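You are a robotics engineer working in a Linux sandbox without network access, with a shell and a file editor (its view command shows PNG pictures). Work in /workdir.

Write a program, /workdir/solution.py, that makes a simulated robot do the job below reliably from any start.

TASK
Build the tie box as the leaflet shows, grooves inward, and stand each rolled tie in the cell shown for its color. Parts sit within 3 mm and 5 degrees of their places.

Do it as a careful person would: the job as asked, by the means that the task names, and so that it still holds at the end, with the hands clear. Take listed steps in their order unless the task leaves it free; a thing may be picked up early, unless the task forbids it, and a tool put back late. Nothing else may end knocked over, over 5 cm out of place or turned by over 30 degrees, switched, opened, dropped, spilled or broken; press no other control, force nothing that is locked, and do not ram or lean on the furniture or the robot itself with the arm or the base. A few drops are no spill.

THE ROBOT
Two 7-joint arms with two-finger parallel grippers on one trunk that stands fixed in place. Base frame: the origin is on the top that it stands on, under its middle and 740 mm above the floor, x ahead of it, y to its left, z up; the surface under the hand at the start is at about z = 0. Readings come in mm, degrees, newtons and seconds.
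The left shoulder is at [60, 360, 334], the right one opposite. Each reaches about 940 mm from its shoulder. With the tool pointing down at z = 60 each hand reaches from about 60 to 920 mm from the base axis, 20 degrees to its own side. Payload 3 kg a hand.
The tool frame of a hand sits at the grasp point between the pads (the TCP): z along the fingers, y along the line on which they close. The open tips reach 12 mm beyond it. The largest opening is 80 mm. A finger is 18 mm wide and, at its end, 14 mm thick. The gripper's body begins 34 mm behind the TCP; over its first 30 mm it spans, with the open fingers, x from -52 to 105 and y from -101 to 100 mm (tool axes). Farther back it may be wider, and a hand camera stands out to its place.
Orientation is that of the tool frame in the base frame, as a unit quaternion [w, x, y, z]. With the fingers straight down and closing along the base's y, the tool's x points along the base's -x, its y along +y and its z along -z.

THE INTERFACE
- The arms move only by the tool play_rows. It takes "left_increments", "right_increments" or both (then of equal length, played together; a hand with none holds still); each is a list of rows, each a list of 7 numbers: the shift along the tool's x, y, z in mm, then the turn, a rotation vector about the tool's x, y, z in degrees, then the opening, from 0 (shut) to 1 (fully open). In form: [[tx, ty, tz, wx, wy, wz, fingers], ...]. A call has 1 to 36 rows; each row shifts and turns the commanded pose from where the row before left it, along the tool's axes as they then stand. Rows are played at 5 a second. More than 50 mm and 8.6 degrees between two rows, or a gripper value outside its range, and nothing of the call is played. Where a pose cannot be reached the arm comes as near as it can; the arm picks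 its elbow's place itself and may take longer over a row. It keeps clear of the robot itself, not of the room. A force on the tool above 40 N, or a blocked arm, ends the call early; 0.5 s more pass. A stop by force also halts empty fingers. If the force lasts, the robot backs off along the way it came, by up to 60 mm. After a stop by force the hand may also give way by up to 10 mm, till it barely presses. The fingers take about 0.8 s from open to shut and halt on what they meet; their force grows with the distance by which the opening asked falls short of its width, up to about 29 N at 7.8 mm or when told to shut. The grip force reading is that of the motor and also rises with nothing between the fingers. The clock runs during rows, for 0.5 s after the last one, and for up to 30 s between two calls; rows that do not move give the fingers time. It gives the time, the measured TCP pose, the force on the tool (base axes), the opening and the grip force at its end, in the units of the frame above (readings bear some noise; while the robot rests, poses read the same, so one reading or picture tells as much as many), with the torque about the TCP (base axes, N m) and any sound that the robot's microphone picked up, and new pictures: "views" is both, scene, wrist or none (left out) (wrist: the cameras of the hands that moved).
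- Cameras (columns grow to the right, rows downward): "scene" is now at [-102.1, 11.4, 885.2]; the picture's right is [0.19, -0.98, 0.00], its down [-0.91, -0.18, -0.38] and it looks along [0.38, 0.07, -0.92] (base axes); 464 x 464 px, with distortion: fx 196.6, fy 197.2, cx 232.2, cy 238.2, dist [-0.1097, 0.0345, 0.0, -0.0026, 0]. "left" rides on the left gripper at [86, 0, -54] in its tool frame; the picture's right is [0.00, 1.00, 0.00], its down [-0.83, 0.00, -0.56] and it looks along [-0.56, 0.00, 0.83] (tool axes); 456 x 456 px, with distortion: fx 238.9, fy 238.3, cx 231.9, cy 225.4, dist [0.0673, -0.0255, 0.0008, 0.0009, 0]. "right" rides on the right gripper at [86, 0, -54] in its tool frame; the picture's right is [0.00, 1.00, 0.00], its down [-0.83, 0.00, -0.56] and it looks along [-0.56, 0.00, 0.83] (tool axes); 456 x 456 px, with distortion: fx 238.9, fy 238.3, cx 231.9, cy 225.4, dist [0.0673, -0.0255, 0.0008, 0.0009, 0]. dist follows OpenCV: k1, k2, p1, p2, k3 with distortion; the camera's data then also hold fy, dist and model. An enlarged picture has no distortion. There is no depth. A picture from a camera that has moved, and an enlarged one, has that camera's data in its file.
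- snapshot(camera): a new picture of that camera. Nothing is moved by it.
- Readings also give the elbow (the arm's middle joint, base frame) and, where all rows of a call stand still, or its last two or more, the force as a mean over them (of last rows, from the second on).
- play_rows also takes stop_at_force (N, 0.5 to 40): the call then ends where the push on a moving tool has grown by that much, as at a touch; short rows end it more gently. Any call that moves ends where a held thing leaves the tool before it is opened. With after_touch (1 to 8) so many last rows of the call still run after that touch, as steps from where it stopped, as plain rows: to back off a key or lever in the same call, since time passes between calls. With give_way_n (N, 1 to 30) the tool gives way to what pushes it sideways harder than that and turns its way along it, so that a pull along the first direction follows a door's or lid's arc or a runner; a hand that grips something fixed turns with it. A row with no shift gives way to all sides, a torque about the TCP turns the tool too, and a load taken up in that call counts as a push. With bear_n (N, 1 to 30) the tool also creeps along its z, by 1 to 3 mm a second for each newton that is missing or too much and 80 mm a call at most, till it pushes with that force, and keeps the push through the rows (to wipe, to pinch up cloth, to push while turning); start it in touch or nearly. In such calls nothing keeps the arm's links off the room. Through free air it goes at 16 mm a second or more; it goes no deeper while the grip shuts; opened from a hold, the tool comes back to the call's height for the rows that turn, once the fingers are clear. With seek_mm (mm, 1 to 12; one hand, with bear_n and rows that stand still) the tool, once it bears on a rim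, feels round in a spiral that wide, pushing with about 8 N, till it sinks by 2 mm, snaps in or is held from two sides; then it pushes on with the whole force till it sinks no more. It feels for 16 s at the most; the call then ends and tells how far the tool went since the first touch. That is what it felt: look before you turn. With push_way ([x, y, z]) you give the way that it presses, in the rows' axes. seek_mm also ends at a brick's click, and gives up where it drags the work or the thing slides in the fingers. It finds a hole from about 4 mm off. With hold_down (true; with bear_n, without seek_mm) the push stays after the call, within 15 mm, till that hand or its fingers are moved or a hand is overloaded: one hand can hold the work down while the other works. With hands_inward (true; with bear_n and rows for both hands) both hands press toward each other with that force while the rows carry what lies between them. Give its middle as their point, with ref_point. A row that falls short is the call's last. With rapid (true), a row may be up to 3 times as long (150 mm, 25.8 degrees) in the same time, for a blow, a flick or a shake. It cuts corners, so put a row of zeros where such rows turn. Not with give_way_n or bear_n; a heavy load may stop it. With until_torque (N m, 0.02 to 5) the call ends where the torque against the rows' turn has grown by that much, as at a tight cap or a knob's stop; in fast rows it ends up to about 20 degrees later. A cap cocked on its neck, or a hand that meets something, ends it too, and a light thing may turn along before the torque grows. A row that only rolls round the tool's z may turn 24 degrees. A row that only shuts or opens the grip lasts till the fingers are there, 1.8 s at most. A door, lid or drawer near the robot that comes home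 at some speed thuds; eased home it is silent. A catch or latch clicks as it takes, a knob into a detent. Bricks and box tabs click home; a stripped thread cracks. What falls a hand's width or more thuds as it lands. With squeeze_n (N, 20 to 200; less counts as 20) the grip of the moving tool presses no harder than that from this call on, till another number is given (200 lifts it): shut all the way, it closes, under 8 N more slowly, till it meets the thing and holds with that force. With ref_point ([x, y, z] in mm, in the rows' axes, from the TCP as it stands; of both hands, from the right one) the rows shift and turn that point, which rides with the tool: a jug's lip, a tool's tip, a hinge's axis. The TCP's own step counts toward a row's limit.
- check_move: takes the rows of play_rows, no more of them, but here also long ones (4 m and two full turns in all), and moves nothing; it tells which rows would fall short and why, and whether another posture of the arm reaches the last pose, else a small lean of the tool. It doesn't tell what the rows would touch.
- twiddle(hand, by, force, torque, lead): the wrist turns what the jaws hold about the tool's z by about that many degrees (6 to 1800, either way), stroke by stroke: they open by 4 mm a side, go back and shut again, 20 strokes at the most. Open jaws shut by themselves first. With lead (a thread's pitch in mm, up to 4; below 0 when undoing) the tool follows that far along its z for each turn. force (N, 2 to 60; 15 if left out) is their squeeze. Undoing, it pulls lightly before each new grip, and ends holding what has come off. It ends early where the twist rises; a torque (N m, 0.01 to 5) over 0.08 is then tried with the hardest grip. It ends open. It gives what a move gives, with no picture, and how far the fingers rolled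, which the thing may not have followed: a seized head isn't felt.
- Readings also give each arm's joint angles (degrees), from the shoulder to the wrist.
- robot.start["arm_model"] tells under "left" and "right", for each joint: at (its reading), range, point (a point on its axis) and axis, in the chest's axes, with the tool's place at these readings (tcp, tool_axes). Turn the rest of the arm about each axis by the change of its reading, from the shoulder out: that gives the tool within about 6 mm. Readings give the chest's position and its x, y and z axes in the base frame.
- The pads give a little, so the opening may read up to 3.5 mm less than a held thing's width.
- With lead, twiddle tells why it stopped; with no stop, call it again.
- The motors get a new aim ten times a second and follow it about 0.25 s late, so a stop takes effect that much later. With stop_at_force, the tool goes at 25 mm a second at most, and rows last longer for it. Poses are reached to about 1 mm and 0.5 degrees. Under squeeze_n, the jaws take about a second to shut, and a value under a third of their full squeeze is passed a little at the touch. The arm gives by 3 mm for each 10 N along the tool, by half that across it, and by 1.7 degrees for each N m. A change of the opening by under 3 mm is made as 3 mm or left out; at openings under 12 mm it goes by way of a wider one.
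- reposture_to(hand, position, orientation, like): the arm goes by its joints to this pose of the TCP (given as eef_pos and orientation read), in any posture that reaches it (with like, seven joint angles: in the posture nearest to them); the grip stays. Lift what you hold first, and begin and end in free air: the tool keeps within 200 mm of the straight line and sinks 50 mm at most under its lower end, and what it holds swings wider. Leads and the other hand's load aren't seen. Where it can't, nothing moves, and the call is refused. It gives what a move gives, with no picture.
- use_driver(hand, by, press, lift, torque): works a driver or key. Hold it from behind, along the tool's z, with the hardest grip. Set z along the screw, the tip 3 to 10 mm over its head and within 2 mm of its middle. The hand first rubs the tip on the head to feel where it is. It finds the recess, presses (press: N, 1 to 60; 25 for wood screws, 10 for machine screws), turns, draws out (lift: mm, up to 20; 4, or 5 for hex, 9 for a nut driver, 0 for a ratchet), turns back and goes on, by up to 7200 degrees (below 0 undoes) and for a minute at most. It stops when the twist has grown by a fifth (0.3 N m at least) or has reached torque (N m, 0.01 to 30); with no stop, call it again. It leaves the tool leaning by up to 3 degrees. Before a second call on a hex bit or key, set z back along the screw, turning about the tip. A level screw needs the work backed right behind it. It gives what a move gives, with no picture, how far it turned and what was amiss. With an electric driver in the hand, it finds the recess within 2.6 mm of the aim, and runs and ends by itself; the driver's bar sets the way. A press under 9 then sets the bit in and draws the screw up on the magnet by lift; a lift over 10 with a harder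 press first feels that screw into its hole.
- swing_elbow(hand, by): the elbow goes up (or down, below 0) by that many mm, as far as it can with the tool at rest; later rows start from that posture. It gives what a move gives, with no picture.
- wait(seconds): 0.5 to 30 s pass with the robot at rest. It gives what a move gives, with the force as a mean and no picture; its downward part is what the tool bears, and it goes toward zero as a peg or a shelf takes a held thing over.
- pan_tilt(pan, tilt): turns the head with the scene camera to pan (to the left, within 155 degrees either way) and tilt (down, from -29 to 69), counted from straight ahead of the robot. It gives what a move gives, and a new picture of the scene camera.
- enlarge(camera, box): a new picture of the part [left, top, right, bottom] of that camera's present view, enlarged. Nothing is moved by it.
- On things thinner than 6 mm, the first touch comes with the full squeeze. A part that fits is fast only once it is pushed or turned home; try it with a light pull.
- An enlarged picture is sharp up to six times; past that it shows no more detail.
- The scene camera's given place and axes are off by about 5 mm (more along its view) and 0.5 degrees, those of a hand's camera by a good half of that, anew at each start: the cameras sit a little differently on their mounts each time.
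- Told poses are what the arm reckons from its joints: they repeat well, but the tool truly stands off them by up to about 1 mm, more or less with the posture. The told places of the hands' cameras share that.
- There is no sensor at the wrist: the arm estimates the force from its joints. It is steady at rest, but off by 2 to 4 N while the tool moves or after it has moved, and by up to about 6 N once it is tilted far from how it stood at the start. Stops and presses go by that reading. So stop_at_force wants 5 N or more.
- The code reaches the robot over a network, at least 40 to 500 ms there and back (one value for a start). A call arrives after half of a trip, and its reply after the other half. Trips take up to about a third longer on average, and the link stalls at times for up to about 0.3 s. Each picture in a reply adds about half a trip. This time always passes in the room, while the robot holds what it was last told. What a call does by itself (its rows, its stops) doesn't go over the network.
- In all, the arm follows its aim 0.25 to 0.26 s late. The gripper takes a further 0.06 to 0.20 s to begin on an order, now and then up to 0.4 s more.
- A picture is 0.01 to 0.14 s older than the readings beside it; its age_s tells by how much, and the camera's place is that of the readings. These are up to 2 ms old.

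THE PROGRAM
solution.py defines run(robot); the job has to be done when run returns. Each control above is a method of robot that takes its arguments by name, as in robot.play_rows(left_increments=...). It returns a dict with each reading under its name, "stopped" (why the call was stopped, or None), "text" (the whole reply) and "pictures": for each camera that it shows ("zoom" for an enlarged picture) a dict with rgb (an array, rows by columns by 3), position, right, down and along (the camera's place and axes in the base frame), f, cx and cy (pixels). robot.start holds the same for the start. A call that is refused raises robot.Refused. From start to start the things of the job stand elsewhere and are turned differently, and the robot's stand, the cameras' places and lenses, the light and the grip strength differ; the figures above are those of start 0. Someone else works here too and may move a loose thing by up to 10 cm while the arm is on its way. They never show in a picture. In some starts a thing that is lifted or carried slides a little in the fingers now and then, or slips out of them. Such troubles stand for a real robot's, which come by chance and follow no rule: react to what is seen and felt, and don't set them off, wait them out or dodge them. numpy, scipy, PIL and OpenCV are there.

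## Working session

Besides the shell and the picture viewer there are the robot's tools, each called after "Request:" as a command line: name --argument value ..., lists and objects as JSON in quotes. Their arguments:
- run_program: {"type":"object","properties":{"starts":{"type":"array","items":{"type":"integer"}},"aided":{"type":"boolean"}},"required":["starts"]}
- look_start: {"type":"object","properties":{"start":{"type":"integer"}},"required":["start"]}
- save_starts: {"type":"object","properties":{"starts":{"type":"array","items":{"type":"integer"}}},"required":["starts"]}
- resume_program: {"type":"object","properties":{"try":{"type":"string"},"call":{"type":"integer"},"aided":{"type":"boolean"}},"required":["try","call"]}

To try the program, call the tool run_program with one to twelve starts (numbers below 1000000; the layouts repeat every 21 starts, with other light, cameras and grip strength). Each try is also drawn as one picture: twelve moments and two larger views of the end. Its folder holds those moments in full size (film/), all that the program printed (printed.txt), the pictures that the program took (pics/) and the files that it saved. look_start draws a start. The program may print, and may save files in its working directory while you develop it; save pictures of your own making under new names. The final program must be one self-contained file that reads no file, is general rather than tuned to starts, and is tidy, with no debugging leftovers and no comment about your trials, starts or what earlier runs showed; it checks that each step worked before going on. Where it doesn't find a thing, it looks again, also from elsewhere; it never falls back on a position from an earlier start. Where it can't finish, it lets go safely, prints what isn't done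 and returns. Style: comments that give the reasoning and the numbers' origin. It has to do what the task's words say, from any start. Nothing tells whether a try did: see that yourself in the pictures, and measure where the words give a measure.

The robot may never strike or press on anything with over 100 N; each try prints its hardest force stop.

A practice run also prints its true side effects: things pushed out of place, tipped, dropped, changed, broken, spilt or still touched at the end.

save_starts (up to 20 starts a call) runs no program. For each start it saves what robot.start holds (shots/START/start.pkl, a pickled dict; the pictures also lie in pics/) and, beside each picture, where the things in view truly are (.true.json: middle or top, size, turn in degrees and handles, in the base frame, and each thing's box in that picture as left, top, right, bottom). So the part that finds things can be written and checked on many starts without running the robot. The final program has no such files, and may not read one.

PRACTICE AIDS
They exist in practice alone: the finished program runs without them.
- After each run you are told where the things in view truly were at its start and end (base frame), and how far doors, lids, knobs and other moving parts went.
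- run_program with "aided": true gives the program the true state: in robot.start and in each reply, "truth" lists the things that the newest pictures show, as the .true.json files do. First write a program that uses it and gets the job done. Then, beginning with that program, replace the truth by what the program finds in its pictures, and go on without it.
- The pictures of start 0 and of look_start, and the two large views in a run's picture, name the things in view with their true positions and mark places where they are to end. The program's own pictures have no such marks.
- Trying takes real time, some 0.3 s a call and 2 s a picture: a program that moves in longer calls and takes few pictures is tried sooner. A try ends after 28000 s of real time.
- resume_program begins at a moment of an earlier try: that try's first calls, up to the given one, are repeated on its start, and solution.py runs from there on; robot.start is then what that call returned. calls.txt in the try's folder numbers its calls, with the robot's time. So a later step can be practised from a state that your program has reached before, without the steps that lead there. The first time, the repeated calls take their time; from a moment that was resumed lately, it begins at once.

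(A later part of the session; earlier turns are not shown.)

View /workdir/runs/034_start45/film.png

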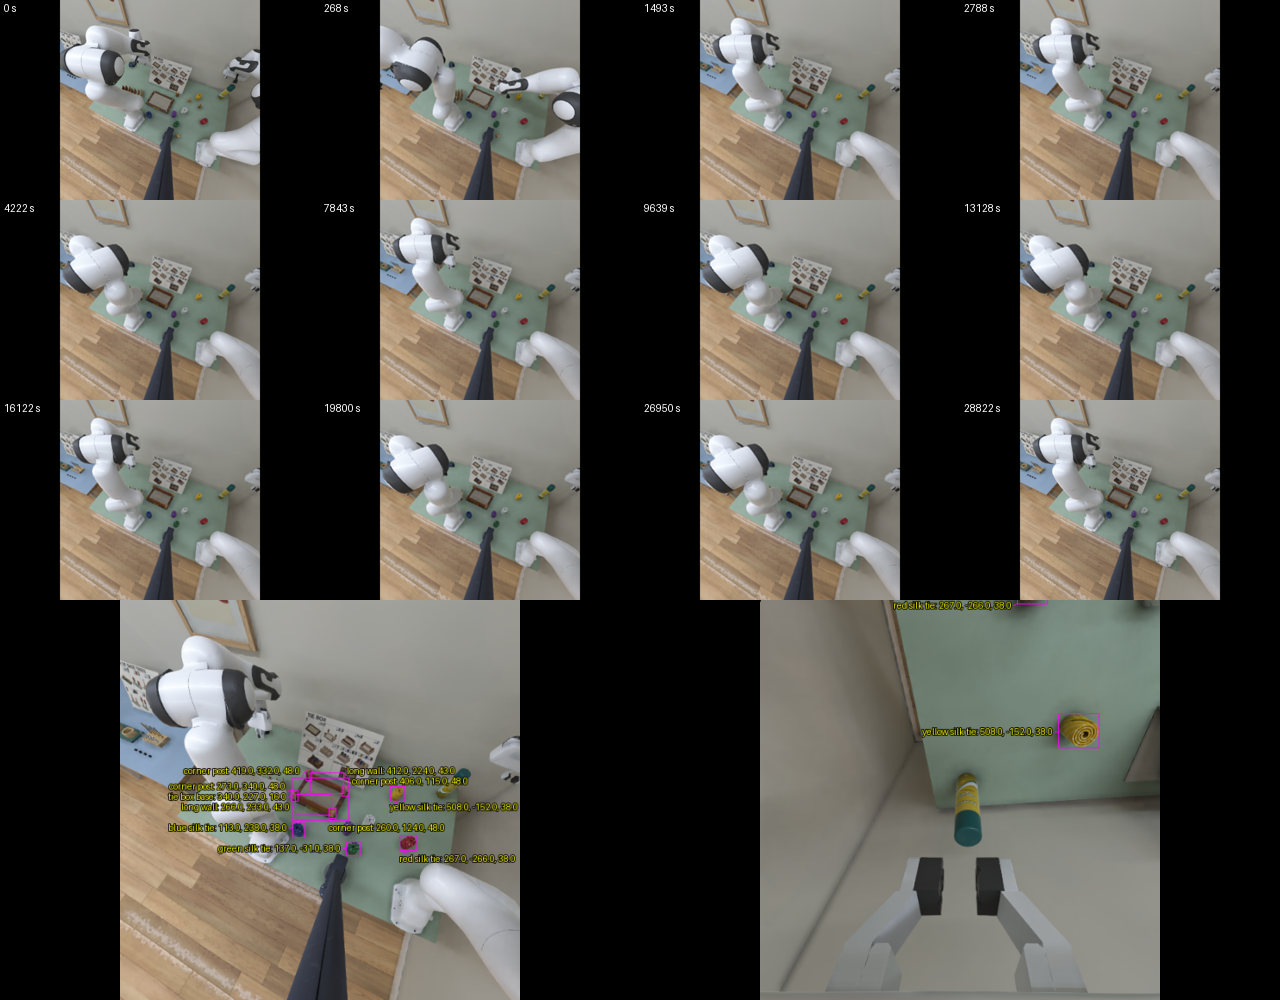

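```bash
cd /workdir && wc -l src/*.py && cat src/g_look.py
```

```text
   122 src/a_head.py
   354 src/b_arm.py
   206 src/c_hand.py
   175 src/d_things.py
   381 src/e_vision.py
   190 src/f_plan.py
   347 src/g_look.py
   370 src/h_build.py
   423 src/i_job.py
  2568 total


# ---------------------------------------------------------------------------------------------- looking about

# Where the scene camera cannot see: before the shoulders, round the mast and beside the arms' feet.
BLIND_SPOTS = [(190, -440), (100, 0), (200, 420), (0, -100), (0, 100), (60, -240), (60, 240), (200, -600), (480, -300), (400, 60)]


class Lookout(Table):
    """Moves the arms about and keeps the poses of all things up to date."""

    def __init__(self, robot):
        super().__init__([Hand(robot, name) for name in ('left', 'right')])
        self.robot, self.scene = robot, Camera(robot, 'scene')
        self.base = self.rack = self.leaflet = None
        self.on_table = self.bare = True    # on the grid: the table, and where nothing unknown lies on it
        self.doubts = []    # spots where something may stand that was not seen well
        self.leads = []     # (how likely, spot) where a part may lie that has fallen

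    def named(self, name):
        return [thing for thing in self.things if thing.name == name]

    def mask(self, picture, hand=None, tool=None):
        """Notes in the picture what parts of the robot may be in view."""
        picture.screens = [(solid, 6) for solid in MAST + self.hands[0].arm.foot() + self.hands[1].arm.foot()]
        picture.spheres = np.vstack([h.spheres(h.q)[:14 if h is hand else None] for h in self.hands]) + (0, 0, 0, 8)
        if hand:
            picture.screens += [(solid.moved(tool), 1.5) for solid in hand_blocks(hand.width)]
        return picture

    def shoot(self, hand=None, points=None):
        """A picture of the points by the hand's camera, or by the scene camera."""
        picture = (hand or self.scene).shoot(points)
        return self.mask(picture, hand, hand and hand.pose)

    def share_seen(self, picture, points, *but):
        ahead = (points - picture.eye) @ picture.pose[:3, 2] > 15
        return np.mean(ahead & picture.inside(picture.pixels(points)) & ~covered(picture, points, self.hiders(*but), 0))

    def go(self, hand, q):
        """Brings the arm to the posture q."""
        if hand.posture is not q:
            idle, load = self.other(hand), hand.held and load_spheres(hand.held.shape, hand.in_hand)
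            space = self.space(hand, hand.width, (), load, idle.spheres(idle.q))
            hand.trail = hand.trail * (not space.free_line(hand.q, hand.rest, ARM_GAP, 10)) + [hand.q]
            path = space.route(hand.q, q) or space.route_back(hand.trail, q)
            if not path:
                hand.refuse(q, 'no way is free')
            for posture in path:
                hand.reposture(posture)
                hand.trail.append(posture)
            hand.posture = q
            hand.settle()

    def travel(self, hand, q):
        """The same after the other arm has got out of the way."""
        self.go(self.other(hand), self.other(hand).rest)
        self.go(hand, q)

    def viewpoints(self, hands, points, distance, but=(), slant=0):
        """Where the hands' cameras see the points from, about `slant` off the vertical: (cost, hand, posture, tool pose)."""
        # The fingers leave the view free from -9 to 51 degrees off the tool's z.
        centre, found = CAMERA + distance * rot(1, -21)[:, 2], []
        for hand in hands:
            space, view = self.space(hand, hand.width), copy.copy(hand.camera.view)
            for yaw, lean, roll in itertools.product(range(0, 360, 30), (21, 0, 45), (0, -25, 25)):
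                R = rot(2, yaw) @ FINGERS_DOWN @ rot(1, lean) @ rot(0, roll)
                T = frame(points.mean(0) - R @ centre, R)
                if (lean == 21 or not roll) and space.hand_gap(T) > 35 and space.tool_spheres(T, False)[0][:, 2].min() > 125:
                    view.pose = T @ hand.mount
                    cost = (150 * (1 - self.share_seen(self.mask(view, hand, T), points, *but))
                            + .8 * abs(np.hypot(lean - 21, roll) - slant) * (2 if slant else 1)
                            + 25 * (self.other(hand).posture is not self.other(hand).rest))
                    found += [(cost + more, hand, q, T) for more, q in space.best_postures(T, 1, hand.q)]
        if not found:
            raise Trouble('no camera gets a view')
        return sorted(found, key=lambda option: option[0])

    def go_and_see(self, points, distance, but=(), rank=0):
        """Brings the hand that sees the points best to its viewpoint, or to a later choice, and returns that hand."""
        options = self.viewpoints(self.hands, points, distance, but)
        _, hand, q, _ = options[3 * rank % len(options)]
        self.travel(hand, q)
        return hand

    def views(self, options, count, points):
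        """Goes to good ones of these viewpoints, as unlike each other as can be, and yields the hand and its picture."""
        def unlike(A, B):
            return .8 * min(norm(difference(A, B)[3:]), 60) + .5 * min(norm(apply(A, CAMERA) - apply(B, CAMERA)), 150)

        taken = []
        for _ in range(count):
            _, hand, q, T = min(options, key=lambda o: o[0] + .2 * np.abs(o[2] - o[1].q).max() - min([200] + [unlike(t, o[3]) for t in taken]))
            self.travel(hand, q)
            taken.append(T)
            yield hand, self.shoot(hand, points)

    def locate(self, picture, thing, reach, turns=(0,), turn=4):
        """Measures a loose part that stands within `reach` mm of its pose, and within `turn` degrees of one of `turns`.

        False if the picture does not show it there.
        """
        solids = self.hiders(thing)
        if thing.shape.round:
            pose, score = find_roll(picture, thing.pose, reach, solids)
            found = score > .4 and norm(pose[:3, 3] - thing.pose[:3, 3]) < reach
        else:
            origin = level(thing.pose @ thing.shape.middle, thing.pose[2, 3])
            shape = together([thing], origin)
            tries = sorted((search(picture, shape, pose, (reach, reach, 0, 0, 0, turn), solids) for pose in turned(origin, turns)),
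                           key=lambda result: -result[0])
            # The height is known, but left as free as the camera's own is unsure.
            pose, score, length = max((fit([picture], shape, pose, (5, 5, .5, 0, 0, turn), solids) for _, pose in tries[:4]),
                                      key=lambda result: result[1] * result[2])
            pose, found = level(pose, origin[2, 3]) @ inv(origin) @ thing.pose, score > .6 and length > 100
        log('  locate', thing.name, '%.2f' % score, found, pose[:2, 3], difference(thing.pose, pose)[[0, 1, 5]])  #D
        if found:
            thing.pose = pose
        return found

    def confirm(self, hand, thing):
        """Measures a part from just above it, and checks which way round it is.  If it is not there, it is searched for."""
        if thing.shape.round and thing.fallen:    # its spiral does not show
            return True
        picture = self.shoot(hand, thing.corners(25))
        turns = (0,) if thing.fallen or thing.shape is not POST else range(0, 360, 90)
        if not self.locate(picture, thing, 5, turns, 1 if thing in self.racked() else 4):
            self.forget(thing)
            return False
        if thing.shape is POST and top_shows(picture, thing.pose, self.hiders(thing)) < 0:
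            log('FLIPPED')  #D
            thing.pose = POST.turned_over(thing.pose, POST_END_FOR_END)
        return True

    def look_closely(self, hand, thing, reach):
        """Measures a standing part in an enlargement, however it is turned."""
        picture = self.shoot(hand, thing.corners(reach + 6))
        return self.locate(picture, thing, reach, range(0, 360, 30), 15)

    def spare(self):
        """The parts that are not in the box yet."""
        return [thing for thing in self.things if thing.name in KIT and thing.seat is None]

    def loose(self):
        """The ties and posts among them that stand upright."""
        return [thing for thing in self.spare() if thing.name in LOOSE and not thing.fallen]

    def missing(self):
        held = [hand.held.name for hand in self.hands if hand.held]
        return [name for name, (_, count) in KIT.items() if len(self.named(name)) + held.count(name) < count]

    def forget(self, thing):
        """Gives up what was known of a part's pose, so that it is searched for."""
        self.things.remove(thing)
        self.leads.append((1, thing.spot))

    def take_stock(self, hand, pictures):
        """Checks the ties and posts that these pictures show, forgets those that are gone and finds missing ones."""
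        evidence = Evidence(pictures)
        for thing in self.loose():
            top = apply(thing.pose, core(thing.shape.half[0], [thing.shape.height + .5]))
            picture = max(pictures, key=lambda picture: self.share_seen(picture, top, thing))
            blur = norm(top[0] - picture.eye) / picture.f    # mm per pixel
            if self.share_seen(picture, top, thing) < 1 or blur > (1 if hand else 2.5):
                continue
            if hand:
                there = self.locate(picture, thing, 6)
            else:
                there = evidence.best(thing.shape, norm(GRID - thing.spot) < 7, frame((0, 0, thing.pose[2, 3])))[0] > .6
            if not there and not self.look_closely(hand, thing, 16):
                self.things.remove(thing)
                self.doubts.append(thing.spot)
        evidence.explain(self.hiders())
        for name in self.missing():
            shape, allowed = KIT[name][0], self.on_table
            for _ in range(7 * (name in LOOSE)):
                room = np.min([solid.distance(np.dstack([GRID, np.full(GRID.shape[:2], 10)])) for solid in self.solids()], 0)
                score, pose = evidence.best(shape, allowed & (room > shape.half[0] - 6))
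                if score < .56 or name not in self.missing():
                    break
                thing = Thing(name, shape, pose)
                if self.look_closely(hand, thing, 16 if shape.round else 10):
                    self.things.append(thing)
                    evidence.explain(thing.solids)
                else:
                    self.doubts.append(thing.spot)
                    allowed = allowed & (norm(GRID - thing.spot) > 30)
        for name in self.missing():
            self.leads.append(evidence.patch(KIT[name][0].marks[0][0], self.on_table))
        if not hand:
            table, seen = evidence.level('table', 0)
            self.bare = self.on_table & (cv2.blur(seen - table, (5, 5)) < .7)

    def look_for_fallen(self, spot):
        """Finds missing parts round the spot, however they lie: roughly from two sides, then closely from three."""
        wide, options = [], self.viewpoints(self.hands, ring(circle(110, 8) + spot, [20]), 330, slant=25)
        for hand, picture in self.views(options, 2, ring(circle(210, 8) + spot, [20])):
            self.take_stock(hand, [picture])    # it may stand upright, and it may have hit others
            wide.append(picture)
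        for name in self.missing():
            shape = KIT[name][0]
            score, poses = find_anyhow(wide, shape, self.things, self.on_table, spot, 170)
            thing = Thing(name, shape, poses[0])
            log('FALLEN?', name, spot, '%.2f' % score, thing.spot, 'tilt %.0f' % tilt_of(thing.pose))  #D
            if score > .15:
                options = self.viewpoints(self.hands, thing.corners(), 200 + shape.size / 2, slant=25)
                close = [picture for _, picture in self.views(options, 3, thing.corners(35))]
                score, poses = find_anyhow(close + wide, shape, self.things, self.on_table, thing.spot, 50)
                thing.pose = measure_anyhow(close, shape, poses, self.hiders())
                log('FALLEN', name, '%.2f' % score, thing.pose is not None and ((thing.pose @ shape.middle)[:3, 3], thing.pose[2, :3], yaw_of(thing.pose)))  #D
                if thing.pose is not None and score > (.35 if shape.round else 0):
                    self.things.append(thing)

    def follow_leads(self):
        while self.missing() and max([lead[0] for lead in self.leads], default=0) > .4:
            _, spot = max(self.leads, key=lambda lead: lead[0])
            self.leads = [lead for lead in self.leads if norm(lead[1] - spot) > 60]
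            self.look_for_fallen(spot)

    def park(self):
        """Brings both arms to where they hide the least from the scene camera."""
        self.travel(self.hands[0], self.hands[1].rest)

    def overview(self):
        """Three enlargements of the scene camera that together show the table."""
        self.park()
        return [self.shoot(None, lattice((-60, 600), (y - 270, y + 270), (0, 75))) for y in (-380, 70, 500)]

    def search_table(self):
        """Looks for missing parts: where one was lost, from above, then with the hands' cameras, from two sides if need be."""
        self.follow_leads()
        for rank in range(2):
            if self.missing():
                self.take_stock(None, self.overview())
            for spot in self.doubts[-4:] + BLIND_SPOTS:
                if self.missing():
                    hand = self.go_and_see(ring(circle(35, 8) + spot, [30]), 270, rank=rank)
                    self.take_stock(hand, [self.shoot(hand)])
            self.follow_leads()
        self.doubts, self.leads = [], []
        if self.missing():
            raise Trouble('cannot find: ' + ', '.join(self.missing()))

    def search_moved(self, things, pose):
        """Finds things again that have been moved as one, by up to 130 mm; returns where `pose` has gone with them."""
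        turns = list(np.arange(-40, 41, 4) + yaw_of(pose))
        return Evidence(self.overview()).best(together(things, pose), norm(GRID - pose[:2, 3]) < 130, turns=turns)[1]

    def withdraw(self):
        """Brings the hands up and back, away from whatever may stand on the table."""
        for hand in self.hands:
            x, y, z = hand.pose[:3, 3]
            hand.move(raised(hand.pose, 40), frame((min(x, x / 2 + 280), y, max(z, 390)), hand.pose[:3, :3]), step=45)

    def map_table(self, whole, tiles):
        """Finds the table's edges, the can, the leaflet, the base and the rack in the scene camera's pictures."""
        self.things, evidence = [], Evidence([whole])
        green = cv2.blur(evidence.level('table', 0)[0], (9, 9)) > .8
        xs, ys = GRID[green.sum(1) > 25, 0, 0], GRID[0, green.sum(0) > 25, 1]
        # The table is 820 mm deep and 1400 mm wide.  It stands against the back wall and 200 mm from the wall on the right.
        back, right = min(xs[-1], xs[0] + 810), max(ys[0], ys[-1] - 1400)
        self.on_table = ((GRID > (xs[0], right)) & (GRID < (back, ys[-1]))).all(-1)
        self.room = [block((back, 2000), (-2000, 2000), (-100, 1500)), block((-900, 2000), (-2000, right - 170), (-100, 1500))] + OUT_OF_BOUNDS
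        log('table', xs[0], xs[-1], ys[0], ys[-1])  #D
        score, pose = evidence.best(CAN, self.on_table)
        if score > .55:
            self.things.append(Thing('spray can', CAN, pose))
        evidence = Evidence(tiles)
        for name, shape in ('leaflet', LEAFLET), ('base', BASE), ('rack', RACK):
            score, pose = evidence.best(shape, self.on_table)
            self.things.append(Thing(name, shape, pose))
            evidence.explain([solid.moved(pose) for solid in shape.blocks])
        self.leaflet, self.base, self.rack = self.things[-3:]
        self.things += [Thing(name, BOARDS[name], self.rack.pose @ T) for name, T in RACKED]

    def survey(self):
        """Finds what stands on the table, apart from the ties and posts, and calibrates the cameras on the base."""
        tiles, whole = self.overview(), self.shoot()
        self.map_table(whole, tiles)
        for hand in self.hands:
            options = self.viewpoints([hand], apply(self.base.pose, ring(rectangle(104, 68), [FLOOR])), 250, [self.base])
            pictures = [picture for _, picture in self.views(options, 4, self.base.corners(25))]
            calibrate(hand.camera, pictures, self.base, self.solids(self.base), [3] * 3 + [.4] * 3, (15, 15, .3, .03, .03, 3))
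        # Brass reflects less blue than the wood does on the far side.
        blues = [np.mean([picture.sample(tints(picture), picture.pixels(apply(pose, PLATE)))[:, 1] for picture in pictures])
                 for pose in turned(self.base.pose, (0, 180))]
        measured = turned(self.base.pose, (0, 180))[np.argmin(blues)]
        calibrate(self.scene, tiles[1:2], self.base, self.solids(self.base), [6] * 3 + [.6] * 3, [.01] * 6)
        for picture in tiles + [whole]:
            picture.pose = picture.told @ self.scene.correction
        self.map_table(whole, tiles)
        self.base.pose = measured
        if not self.look_at_rack():
            raise Trouble('cannot find the rack')

    def racked(self):
        return [thing for thing in self.things if thing.name in BOARDS and thing.seat is None
                and self.rack.solids[0].distance(thing.pose[:3, 3]) < 0]

    def put_rack(self, pose):
        shift = pose @ inv(self.rack.pose)
        for thing in self.racked() + [self.rack]:
            thing.pose = shift @ thing.pose

    def find_rack(self, picture, reach, turn):
        """Measures the rack by the boards in it; tells whether that worked."""
        boards = self.racked()
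        shape, solids = together(boards, self.rack.pose), self.hiders(*boards)
        pose = search(picture, shape, self.rack.pose, (reach, reach, 0, 0, 0, turn), solids)[1]
        pose, share, _ = fit([picture], shape, pose, (5, 5, 0, 0, 0, 2), solids)
        log('rack', share, difference(self.rack.pose, pose))  #D
        if share > .6:
            self.put_rack(pose)
        return share > .6

    def look_at_rack(self):
        hand = self.go_and_see(self.rack.corners(), 330, self.racked() + [self.rack])
        return self.find_rack(self.shoot(hand, self.rack.corners(30)), 26, 6)

    def search_rack(self):
        """Finds the rack after it has been moved, or else concludes that the boards have left it."""
        before = self.rack.pose
        self.put_rack(self.search_moved(self.racked(), before))
        if not self.look_at_rack():
            self.put_rack(before)
            for thing in self.racked():
                self.forget(thing)

    def read_leaflet(self):
        """The colours that the leaflet's view from above shows in the cells."""
        spots = np.array([PLAN_SCALE * ring(circle(16, 12) + cell[:2, 3], [0]) for cell in CELLS])
        known = np.array([COLOURS[colour][:2] for colour in TIES])
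        known -= known.mean(0)
        for attempt in range(4):
            plan = self.leaflet.pose @ PLAN
            hand = self.go_and_see(apply(plan, spots.mean(1)), 260, [self.leaflet], attempt - 1) if attempt else self.park()
            picture = self.shoot(hand, apply(plan, lattice((-130, 130), (-70, 70), [0])))
            solids = self.hiders(self.leaflet)
            pose = search(picture, LEAFLET, self.leaflet.pose, (20, 20, 0, 0, 0, 4), solids)[1]
            pose, share, _ = fit([picture], LEAFLET, pose, (8, 8, 6, 1, 1, 3), solids)
            seen = np.median(picture.sample(tints(picture), picture.pixels(apply(pose @ PLAN, spots)))[..., :2], 1)
            seen -= seen.mean(0)    # print is paler than silk, so only the pattern of the colours is compared
            order = linear_sum_assignment(-seen @ known.T)[1]
            log('leaflet', share, (seen * known[order]).sum() / norm(seen.ravel()) / norm(known.ravel()), order, difference(self.leaflet.pose, pose))  #D
            if share > .6 and (seen * known[order]).sum() > .9 * norm(seen.ravel()) * norm(known.ravel()):
                return [list(TIES)[i] for i in order]
        raise Trouble('cannot read the leaflet')
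```

```bash
cd /workdir && cat src/i_job.py && cat build.sh && cat tmp/ed.py
```

```text
# ---------------------------------------------------------------------------------------------- making room

STANDING = [np.eye(3)]


def lying(shape):
    """The quarter turns that lay a part on its side."""
    return [rot(axis, angle) for axis in ((0,) if shape.long else (0, 1)) for angle in (90, -90)]


class Mover(Builder):
    """Moves things on the table: out of the hands' way, or back on their feet."""

    def free_poses(self, hand, shape, turns):
        """Poses on the bare table after one of these turns, at six spots with room that the hand reaches well, and the other one too."""
        spots, yaws = lattice(range(200, 600, 20), range(-560, 561, 20), [15]), np.arange(0, 360, 30)
        points = spots[:, None, None] + rot(2, yaws)[:, None, :, 0] * np.linspace(-1, 1, 7)[:, None] * shape.half[0] * shape.long
        bare = CELL * cv2.distanceTransform(self.bare.astype(np.uint8), cv2.DIST_L2, 3)
        room = np.min([solid.distance(points) for solid in self.solids()] + [look_up(bare, points)], 0).min(-1)
        own, other = (norm(spots[:, :2] - h.arm.shoulder[:2]) for h in (hand, self.other(hand)))
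        merit = np.minimum(room.max(1), 95) - .1 * np.abs(own - 470) - .05 * other - np.maximum(own - 760, 0)
        merit -= 150 * sum(norm(spots[:, :2] - spot) < 165 for spot in self.kept_free)
        merit[(room.max(1) < 45) | (norm(spots[:, :2]) < 230) | (np.minimum(own, other) < 270)] = -np.inf
        poses = []
        for _ in range(6):
            best = merit.argmax()
            poses += [upright(*spots[best, :2], 0, yaw) @ shape.resting(R)
                      for yaw in yaws[(room[best] >= 45) & np.isfinite(merit[best])] for R in turns]
            merit[norm(spots - spots[best]) < 70] = -np.inf
        return poses

    def ways_to_rest(self, hand, shape, grip, poses, but=()):
        """Yields how the hand can leave a part at these poses: (cost, posture, tool pose above, the part's pose)."""
        space = self.space(hand, span(shape, grip) + LET_GO, but)
        for pose in poses:
            way = space.way_down(raised(pose, 3) @ grip, 60)
            if way[1] is not None:
                yield *way, pose

    def set_down(self, hand, goal=None):
        """Stands the held part on the table, so that it can be carried on to `goal` well, or lays it where it can be stood up."""
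        def cost_of_going_on(pose):
            there = Thing(thing.name, shape, pose)
            return self.plan_lift(there).cost if there.fallen else 0 if goal is None else self.plan(there, [goal])[0].cost

        thing, shape, grip = hand.held, hand.held.shape, inv(hand.gripped)
        for turns in STANDING, lying(shape):
            ways = sorted(self.ways_to_rest(hand, shape, grip, self.free_poses(hand, shape, turns)), key=lambda way: way[0])
            if ways:
                break
        else:
            raise Trouble(f'no room to put the {thing.name} down')
        _, posture, above, pose = min(ways[:24:2], key=lambda way: way[0] + min(cost_of_going_on(way[3]), 1e3))
        log('===== set down', thing.name, hand.name, pose[:2, 3], yaw_of(pose), 'tilt %.0f' % tilt_of(pose))  #D
        self.travel(hand, posture)
        lift = (above - pose @ grip)[:3, 3]
        if not shape.round:
            self.find_load(hand, self.shoot(hand), 6) or self.find_load(hand, self.shoot(hand), 15)
        grasp = pose @ inv(hand.in_hand)
        hand.move(raised(grasp, 14), stop_at_force=12)
        hand.move(raised(grasp, -6), step=2, stop_at_force=8)
        log('down', (hand.pose @ hand.in_hand - pose)[:3, 3], hand.force)  #D
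        self.let_go(hand, frame((hand.pose - grasp)[:3, 3] * (1, 1, 0)) @ pose, lift)
        self.confirm(hand, thing)

    def plan_handover(self, giver):
        """How the other hand can take a board by its faces from one that holds it by its edges.

        Both lean toward each other.  Returns the giver's posture, the taker's grip, and its posture and pose before it closes in.
        """
        taker, shape, held = self.other(giver), giver.held.shape, inv(giver.gripped)
        along = held[0, 3] - np.copysign(HANDS_APART, held[0, 3])
        grips = turned(frame((along, 0, shape.height - 10), FINGERS_DOWN), (0, 180))
        space, options = self.space(giver, giver.width, load=load_spheres(shape, giver.gripped)), []
        for x, z, yaw, roll in itertools.product((350, 450, 550), (180, 270), range(0, 360, 30), (30, 45, 60)):
            pose = frame((x, 0, z), rot(2, yaw) @ rot(0, -roll * np.sign(held[1, 2])))
            if space.hand_gap(pose @ held) > 30:
                options += [(cost + z / 10 + abs(roll - 45) / 2, q, pose) for cost, q in space.best_postures(pose @ held, 1)]
        best = np.inf, None
        for cost, q, pose in sorted(options, key=lambda option: option[0]):
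            for grip in grips * int(cost + 30 < best[0]):
                more, *way = self.space(taker, HANDOVER_OPENING, other=giver.spheres(q)).way_down(pose @ grip, 40)
                best = min(best, (cost + more, q, grip, *way), key=lambda option: option[0])
        if best[1] is None:
            raise Trouble(f'cannot hand the {giver.held.name} over')
        log('===== hand over', giver.name, round(best[0]), best[1], best[3], best[4][:3, 3])  #D
        return best[1:]

    def hand_over(self, giver):
        """Passes a board that is held by its edges, and so cannot be stood up, to the other hand."""
        taker, thing, shape = self.other(giver), giver.held, giver.held.shape
        q, grip, posture, _ = self.plan_handover(giver)
        self.travel(giver, q)
        self.find_load(giver, self.shoot(giver), 6)
        taker.grip(HANDOVER_OPENING)
        self.go(taker, posture)
        pictures, pose = [self.shoot(hand) for hand in self.hands], giver.pose @ giver.in_hand
        pose, share, length = fit(pictures, shape, pose, (2, 2, 2, 1, 1, 3), [])
        log('  handed %.2f %d' % (share, length), difference(giver.pose @ giver.in_hand, pose))  #D
        if share < .5 or not self.close_on(taker, pose @ grip @ frame((0, 0, -50)), pose @ grip, shape.thickness):
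            raise Trouble(f'the {taker.name} hand does not get hold of the {thing.name}')
        giver.held = None
        taker.hold(thing, between_pads(shape, inv(taker.pose) @ pose), shape.thickness)
        giver.grip(giver.span + 14)
        giver.move(giver.aim @ frame((0, 0, -45)))
        return taker

    def plan_lift(self, thing, but=()):
        """The best way to take a part in order to stand it on the table, or else to lay it there."""
        shape, best = thing.shape, Move()
        space_for = functools.cache(lambda hand, width: self.space(hand, width, [thing, *but]))
        standing = functools.cache(lambda hand: self.free_poses(hand, shape, STANDING))
        for (cost, grip), hand in itertools.product(sorted(grips(shape) + rescue_grips(shape), key=lambda grip: grip[0]), self.hands):
            if cost + 5 < best.cost:
                more, *way, source = best_way(space_for(hand, round(opening(shape, grip))), shape, thing.pose, grip, best.cost - cost)
                if cost + more < best.cost and not by_edges(shape, grip) and not any(self.ways_to_rest(hand, shape, grip, standing(hand), [thing])):
                    more += 150
                if cost + more < best.cost:
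                    best = Move(cost + more, hand, grip, source, pick=way)
        return best

    @staticmethod
    def pushes(thing):
        """Yields the ways to move a part with the shut fingers: (direction, whether from on top, [(cost, tool pose)]).

        They push from behind along one of its own axes.  What lies flat they can also press on and draw along,
        since the pads hold better than the table does.
        """
        shape, middle = thing.shape, thing.pose @ thing.shape.middle
        turns = [(abs(lean), rot(2, yaw) @ FINGERS_DOWN @ rot(1, lean)) for yaw in range(0, 360, 90) for lean in (0, -15, 15, 30)]
        for axis, sign in itertools.product(np.flatnonzero(np.abs(middle[2, :3]) < .6), (1, -1)):
            back = middle[:3, 3] - sign * shape.half[axis] * middle[:3, axis]
            ahead = upright(*back[:2], 0, np.degrees(np.arctan2(*sign * middle[1::-1, axis])))
            # The shut fingers reach 10 mm along the tool's x and 15 mm or more along its y; they come down 6 mm behind the part.
            yield ahead[:3, 0], False, [
                (lean + up / 2 + wide / 2, ahead @ frame((-6 - wide, 0, max(back[2] - 12 + up, 1.7) + 12 + lean / 12), R))
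                for lean, R in turns for up in (0, 8) for wide in (10, 15, 25)]
        if thing.fallen and not shape.round:
            top = raised(level(middle, middle[2, 3]), np.min(shape.half / (np.abs(middle[2, :3]) + 1e-9)))
            starts = [(lean, same @ frame((0, 0, 12 + lean / 12), R)) for lean, R in turns for same in turned(top, (0, 45))]
            for same in turned(top, range(0, 360, 30)):
                yield same[:3, 0], True, starts

    def plan_shove(self, thing, but=(), anyhow=False):
        """How to push a part to where a hand can take it, or else `anyhow` toward the open.

        Returns the hand, the tool pose to start from, the way down to it, the shift, and whether it is done from on top; or None.
        """
        shape, space = thing.shape, self.space(self.hands[0], 0, [thing, *but])
        inner = lattice(*[np.linspace(2 - half, half - 2, int(half / 4) + 2) for half in shape.half])
        inner = inner[shape.hull[0].distance(apply(shape.middle, inner)) < -1.9]

        def depth(pose):    # of the part in other things
            return -space.gap(apply(pose @ shape.middle, inner), np.zeros(len(inner)), space.things + space.body + space.arm.foot())

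        def room(shift):    # at the height of the gripper's body, which reaches 101 mm to each side
            return min(130, *(solid.distance(np.r_[thing.spot + shift[:2], 50]) for solid in self.solids(thing, *but) + space.body + space.arm.foot()))

        options = []
        for way, on_top, starts in self.pushes(thing):
            for distance in range(10, 231, 10):
                shift = way * distance
                starts = list(itertools.compress(starts, space.hand_gap(frame(shift) @ [start for _, start in starts]) > 1))
                if not starts or depth(frame(shift) @ thing.pose) > max(depth(thing.pose), 0) + 1:
                    break
                if distance in (30, 60, 100, 150, 230):
                    options.append((distance / 5 - room(shift), starts, shift, on_top))
        for _, starts, shift, on_top in sorted(options, key=lambda option: option[0])[:16]:
            pose = frame(shift) @ thing.pose
            flat = at_rest(shape, pose, np.inf)
            there = Thing(thing.name, shape, flat if depth(flat) < 0 else pose)
            hand, start, way = self.approach(starts, 0, [thing, *but] if on_top else but, shift=shift)
            if hand and (anyhow or self.plan_lift(there, [thing, *but]).hand):
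                return hand, start, way, shift, on_top
        return None

    def shove(self, thing, anyhow=False):
        """Pushes a part that no hand can take to a better place; False if that is not possible either."""
        plan = self.plan_shove(thing, (), anyhow)
        log('===== shove', thing.name, plan and (plan[0].name, plan[1][:3, 3], plan[1][:3, 2], plan[3:]))  #D
        if not plan:
            return False
        hand, start, (posture, above), shift, on_top = plan
        hand.grip(0)
        self.travel(hand, posture)
        hand.move(above)
        hand.trim(.5)
        touched, before = not hand.move(raised(start, -2.5), stop_at_force=8), hand.pose
        if on_top:
            hand.bear_down(frame(shift) @ hand.aim)
        elif before[2, 3] < start[2, 3] + 3:    # a board is thin, so the tips stay just over the table that they have felt
            hand.move(raised(hand.aim, 1.5 * touched))
            hand.move(frame(shift * (1 + 6 / norm(shift))) @ hand.aim, stop_at_force=12)
            hand.move(frame(-4 * shift / norm(shift)) @ hand.pose)
        log('  shoved', (hand.pose - before)[:3, 3], hand.force, bool(hand.stopped))  #D
        thing.pose = frame((hand.pose - before)[:3, 3] * (1, 1, 0)) @ thing.pose
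        self.forget(thing)
        hand.move(frame((above - start)[:3, 3]) @ hand.pose)
        return True

    def set_aside(self, thing, goal=None):
        """Moves a part to a free spot; False if no hand can take it."""
        move = self.plan_lift(thing)
        log('===== set aside', thing.name, move.hand and (move.hand.name, round(move.cost), move.grip[:3, 3], move.grip[:3, 2]))  #D
        if move.hand and self.take(thing, move):
            self.set_down(self.hand_over(move.hand) if by_edges(thing.shape, move.grip) else move.hand, goal)
        return bool(move.hand)

    def make_room(self, things, spots, possible):
        """Sets aside one of the things near the spots, if `possible(some things)` says that it helps to be rid of them."""
        nearest = sorted(things, key=lambda thing: norm(thing.spot - np.array(spots)).min())[:5]
        self.kept_free += spots
        for count in range(1, len(nearest) + 1):
            if possible(nearest[:count]) and any(self.set_aside(thing) for thing in nearest[:count][::-1]):
                return True
        return False

    def clear_away(self, part, goal=None):
        """Gets a part out to a free spot, or does what comes first for that."""
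        others = [thing for thing in self.spare() if thing is not part]
        if not (self.set_aside(part, goal) or self.make_room(others, [part.spot], lambda but: self.plan_lift(part, but).hand)
                or self.shove(part) or self.make_room(others, [part.spot], lambda but: self.plan_shove(part, but))
                or self.shove(part, anyhow=True)):
            raise Trouble(f'cannot reach the {part.name}')

    def plan_slide(self):
        """The peg and the shift that draw the base away from the arms' feet, if a peg stands too near one for the hands.

        It is pulled nearly along the diagonal through that peg, so that it trails without turning.
        """
        def crowding(pose):    # about the cost of planning a post onto the worst peg, and the back wall in before the leaflet
            feet = np.array([hand.arm.shoulder[:2] for hand in self.hands] + [(0, 0)])
            grippers = apply(pose, ring([(0, -PEG[1]), (0, PEG[1]), (PEG[0], 0), (-PEG[0], 0)], [110]))
            return (max(215 - norm(apply(pose, ring(PEGS, [0]))[:, None, :2] - feet).min(), 0) ** 2 / 30
                    + max(115 - self.leaflet.solids[0].distance(grippers).min(), 0) ** 2 / 5)

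        fixed = [thing for thing in self.things if thing is not self.base and thing not in self.loose()]
        best = crowding(self.base.pose) - 10, None, None
        for peg, angle, distance in itertools.product(ring(PEGS, [0]), (0, -12, 12, -24, 24), (30, 42, 60, 80, 100, 130, 160)):
            shift = distance * rot(2, angle) @ self.base.pose[:3, :3] @ peg / norm(peg)
            cost = crowding(frame(shift) @ self.base.pose) + .2 * distance + .2 * abs(angle) + 30 * (distance > 45)
            if cost < best[0] and not self.in_the_way(shift, fixed):
                best = min(best, (cost + 15 * len(self.in_the_way(shift, self.loose())), peg, shift), key=lambda option: option[0])
        return best[1:]

    def in_the_way(self, shift, things):
        """Those of the things that the base would come near if it slid by the shift."""
        points = apply(self.base.pose, lattice(np.linspace(-127, 127, 27), np.linspace(-91, 91, 19), [10]))
        points = np.vstack([points + share * shift for share in (.33, .67, 1)])
        return [thing for thing in things if min(solid.distance(points).min() for solid in thing.solids) < 9]

    def slide_base(self):
        """Draws the base out by a peg if the hands need more room, or clears its way; False if there is nothing to do."""
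        def plan_pull(but=()):
            space = self.space(self.hands[0], 20, [self.base, *but])
            grasps = [(lean, self.base.pose @ frame(peg + (0, 0, FLOOR + 15 + lean / 8), rot(2, yaw) @ FINGERS_DOWN @ rot(1, lean)))
                      for lean in (0, 15, 30) for yaw in range(0, 360, 90)]
            grasps = [(cost, grasp) for cost, grasp in grasps if min(space.hand_gap(frame(s * shift) @ grasp) for s in (.33, .67, 1)) > 3]
            return self.approach(grasps, 20, [self.base, *but], shift=shift)

        peg, shift = self.plan_slide()
        if peg is None:
            return False
        log('===== slide', peg, shift)  #D
        self.kept_free = list(apply(frame(shift) @ self.base.pose, ring(PEGS, [0]))[:, :2])
        if self.in_the_way(shift, self.loose()):
            return any(self.set_aside(thing) or self.shove(thing) for thing in self.in_the_way(shift, self.loose()))
        hand, grasp, (posture, above) = plan_pull()
        if hand is None:
            return self.make_room(self.loose(), [(apply(self.base.pose, peg) + shift / 2)[:2]], lambda but: plan_pull(but)[0])
        hand.grip(20)
        self.travel(hand, posture)
        before = self.base.pose
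        if not self.find_box(self.shoot(hand), 6):
            raise Trouble('lost sight of the base')
        grasp, above = (level(self.base.pose) @ inv(before) @ pose for pose in (grasp, above))
        if self.close_on(hand, above, grasp, 8):
            hand.move(frame(shift) @ grasp, stop_at_force=18)
            self.put_base(level(hand.pose @ inv(grasp) @ self.base.pose))
            hand.grip(20)
            hand.move(frame((above - grasp)[:3, 3]) @ hand.aim)
        self.inspect()
        return True


# ---------------------------------------------------------------------------------------------- the job

class Job(Mover):
    """Works through the leaflet's steps, and tries again after a mishap."""

    def __init__(self, robot):
        super().__init__(robot)
        self.steps = list(STEPS)    # those for the ties are added once the leaflet is read
        self.goal = None            # where the part in hand is bound for

    def open_steps(self):
        """The steps that are not done yet, each with its free places."""
        def free(name, place):
            return not any(thing.name == name and norm((thing.place - place)[:3, 3]) < 1 for thing in self.seated())

        steps = [(name, [place for place in places if free(name, place)]) for name, places in self.steps]
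        return [(name, places) for name, places in steps if places]

    def adopt(self):
        """Counts a part as built in if it has dropped into a place of its own, and checks it there."""
        for thing, (name, places) in itertools.product(self.spare(), self.open_steps()):
            for place in places * (thing.name == name):
                seat, rough = inv(self.base.pose) @ thing.pose, 4 if thing.shape.round else 1
                place = most_like(thing.shape, place, seat)
                off = difference(place, seat)
                if norm(off[:3]) < 2.5 * rough and norm(off[3:]) < 8 * rough:
                    thing.place, thing.seat = place, place @ frame((*off[:2], 0))
                    log('===== adopt', name, off)  #D
                    return self.inspect()

    def fill(self, parts, places):
        """Puts one of the parts into one of the places, or makes room for that."""
        moves = [self.plan(thing, [self.base.pose @ place for place in places]) for thing in parts]
        costs = np.minimum([[move.cost for move in row] for row in moves], 1e4)
        i, j = min(zip(*linear_sum_assignment(costs)), key=lambda pair: costs[pair])
        part, move, self.goal = parts[i], moves[i][j], self.base.pose @ places[j]
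        if move.hand is None:
            others = [thing for thing in self.loose() if thing is not part]
            if not self.make_room(others, [part.spot, self.goal[:2, 3]], lambda but: self.plan(part, [self.goal], but)[0].hand):
                self.clear_away(part, self.goal)    # to where another grip is possible
            return
        log('=====', part.name, move.hand.name, round(move.cost), 'lean %.0f' % np.degrees(np.arcsin(move.grip[2, 0])), move.grip[:3, 3], places[j][:2, 3], move.pick[0].round(), move.place[0].round())  #D
        if self.take(part, move):
            seen, self.kept_free = self.insert(move.hand, move, places[j]), []
            if not seen or part.shape.long or part.shape is POST and len(places) == 1:    # the next board goes by these measures
                self.inspect()

    def advance(self):
        """Does the next thing that the box needs; False if it needs nothing more."""
        self.search_table()
        self.adopt()
        astray = [thing for thing in self.spare() if thing.fallen or self.base.solids[0].distance(np.r_[thing.spot, 9]) < 10]
        if not astray and len(self.spare()) in (len(TIES), 0):    # the box stands, or it is full
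            self.tidy()
        if self.missing() or not self.open_steps():
            return bool(self.missing())
        name, places = self.open_steps()[0]
        if astray and (astray[0].name != name or tilt_of(astray[0].pose) > (6 if astray[0].shape.round else 50)):
            self.clear_away(astray[0], self.base.pose @ places[0] if astray[0].name == name else None)
        elif astray or self.seated() or not self.slide_base():
            self.fill(astray[:1] or [thing for thing in self.spare() if thing.name == name], places)
        return True

    def free_hands(self):
        """Brings the hands up and clear, and puts down what they hold."""
        for hand in self.hands:
            hand.settle()
            if hand.has_lost_its_part():
                log('DROPPED', hand.held.name, hand.pose[:3, 3])  #D
                self.leads.append((2, (hand.pose @ hand.in_hand @ hand.held.shape.middle)[:2, 3]))
                hand.held = None
        for hand in self.hands:
            hand.aim, lift = hand.pose, (165 if hand.held else 125) - hand.pose[2, 3]
            if not (hand.held or hand.opening):
                hand.grip(hand.width + LET_GO)
            # Straight up, else back along the fingers; if there is no room for either, a route will lead out.
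            for pose in [raised(hand.pose, lift), hand.pose @ frame((0, 0, -min(lift, 60)))] * int(lift > 0):
                with contextlib.suppress(Trouble):
                    hand.move(pose, stop_at_force=15)
                    break
        for hand in self.hands:
            if hand.held:
                self.set_down(hand, self.goal)

    def persist(self, step, *repairs):
        """Does a step; if it goes wrong, does the repairs and tries again, ten times in all."""
        for attempt in range(10):
            try:
                for repair in repairs * bool(attempt):
                    repair()
                return step()
            except (Trouble, self.robot.Refused, ValueError) as trouble:
                log('TROUBLE', traceback.format_exc(-2))  #D
                print(f'{trouble}; looking again')
        raise Trouble('a step keeps failing')

    def prepare(self):
        self.persist(self.withdraw, self.free_hands)
        self.persist(self.survey, self.free_hands)
        colours = self.persist(self.read_leaflet, self.free_hands)
        self.steps += [(colour + ' tie', [cell]) for colour, cell in zip(colours, CELLS)]

    def build(self):
        counts = []
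        while self.persist(self.advance, self.free_hands, self.follow_leads, self.inspect):
            counts.append(len(self.seated()))
            if len(counts) - np.argmax(counts) > 25:
                raise Trouble('no part has gone in for a long time')
        self.persist(self.park, self.free_hands)

    def stand_down(self):
        """Leaves the hands empty and clear.  A part that has no free spot is lowered where it is, not dropped."""
        try:
            self.free_hands()
        except Trouble:
            for hand in self.hands:
                if hand.held:
                    hand.move(raised(hand.pose, -hand.pose[2, 3]), stop_at_force=8)
                    self.let_go(hand, hand.pose @ hand.in_hand, (0, 0, 80))
        self.park()


def run(robot):
    job = Job(robot)
    try:
        job.prepare()
        job.build()
        print('The box is built and each tie stands in its cell.')
    except Exception as trouble:    # whatever it is, the hands must not be left holding or touching anything
        log(traceback.format_exc())  #D
        undone = [f'{len(places)} x {name}' for name, places in job.open_steps()] + ['the ties'] * (len(job.steps) == len(STEPS))
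        print(f'Giving up: {trouble}.  Not done: {", ".join(undone) or "the last check"}.')
        try:
            job.stand_down()
        except (Trouble, robot.Refused) as trouble:
            print(f'The arms stay where they are: {trouble}.')
#!/bin/sh
# usage: build.sh [tail files...]  (default: all of src)
cd /workdir && cat src/*.py "$@" > solution.py
cat src/*.py > dev/lib.py
def sub(f,a,b,n=1):
    f='/workdir/src/'+{'a':'a_head','b':'b_arm','c':'c_hand','d':'d_things','e':'e_vision','f':'f_plan','g':'g_look','h':'h_build'}.get(f,f)+'.py'
    s=open(f).read(); assert s.count(a)>=1,(f,a); assert n!=1 or s.count(a)==1,('many',f,a); open(f,'w').write(s.replace(a,b))
```

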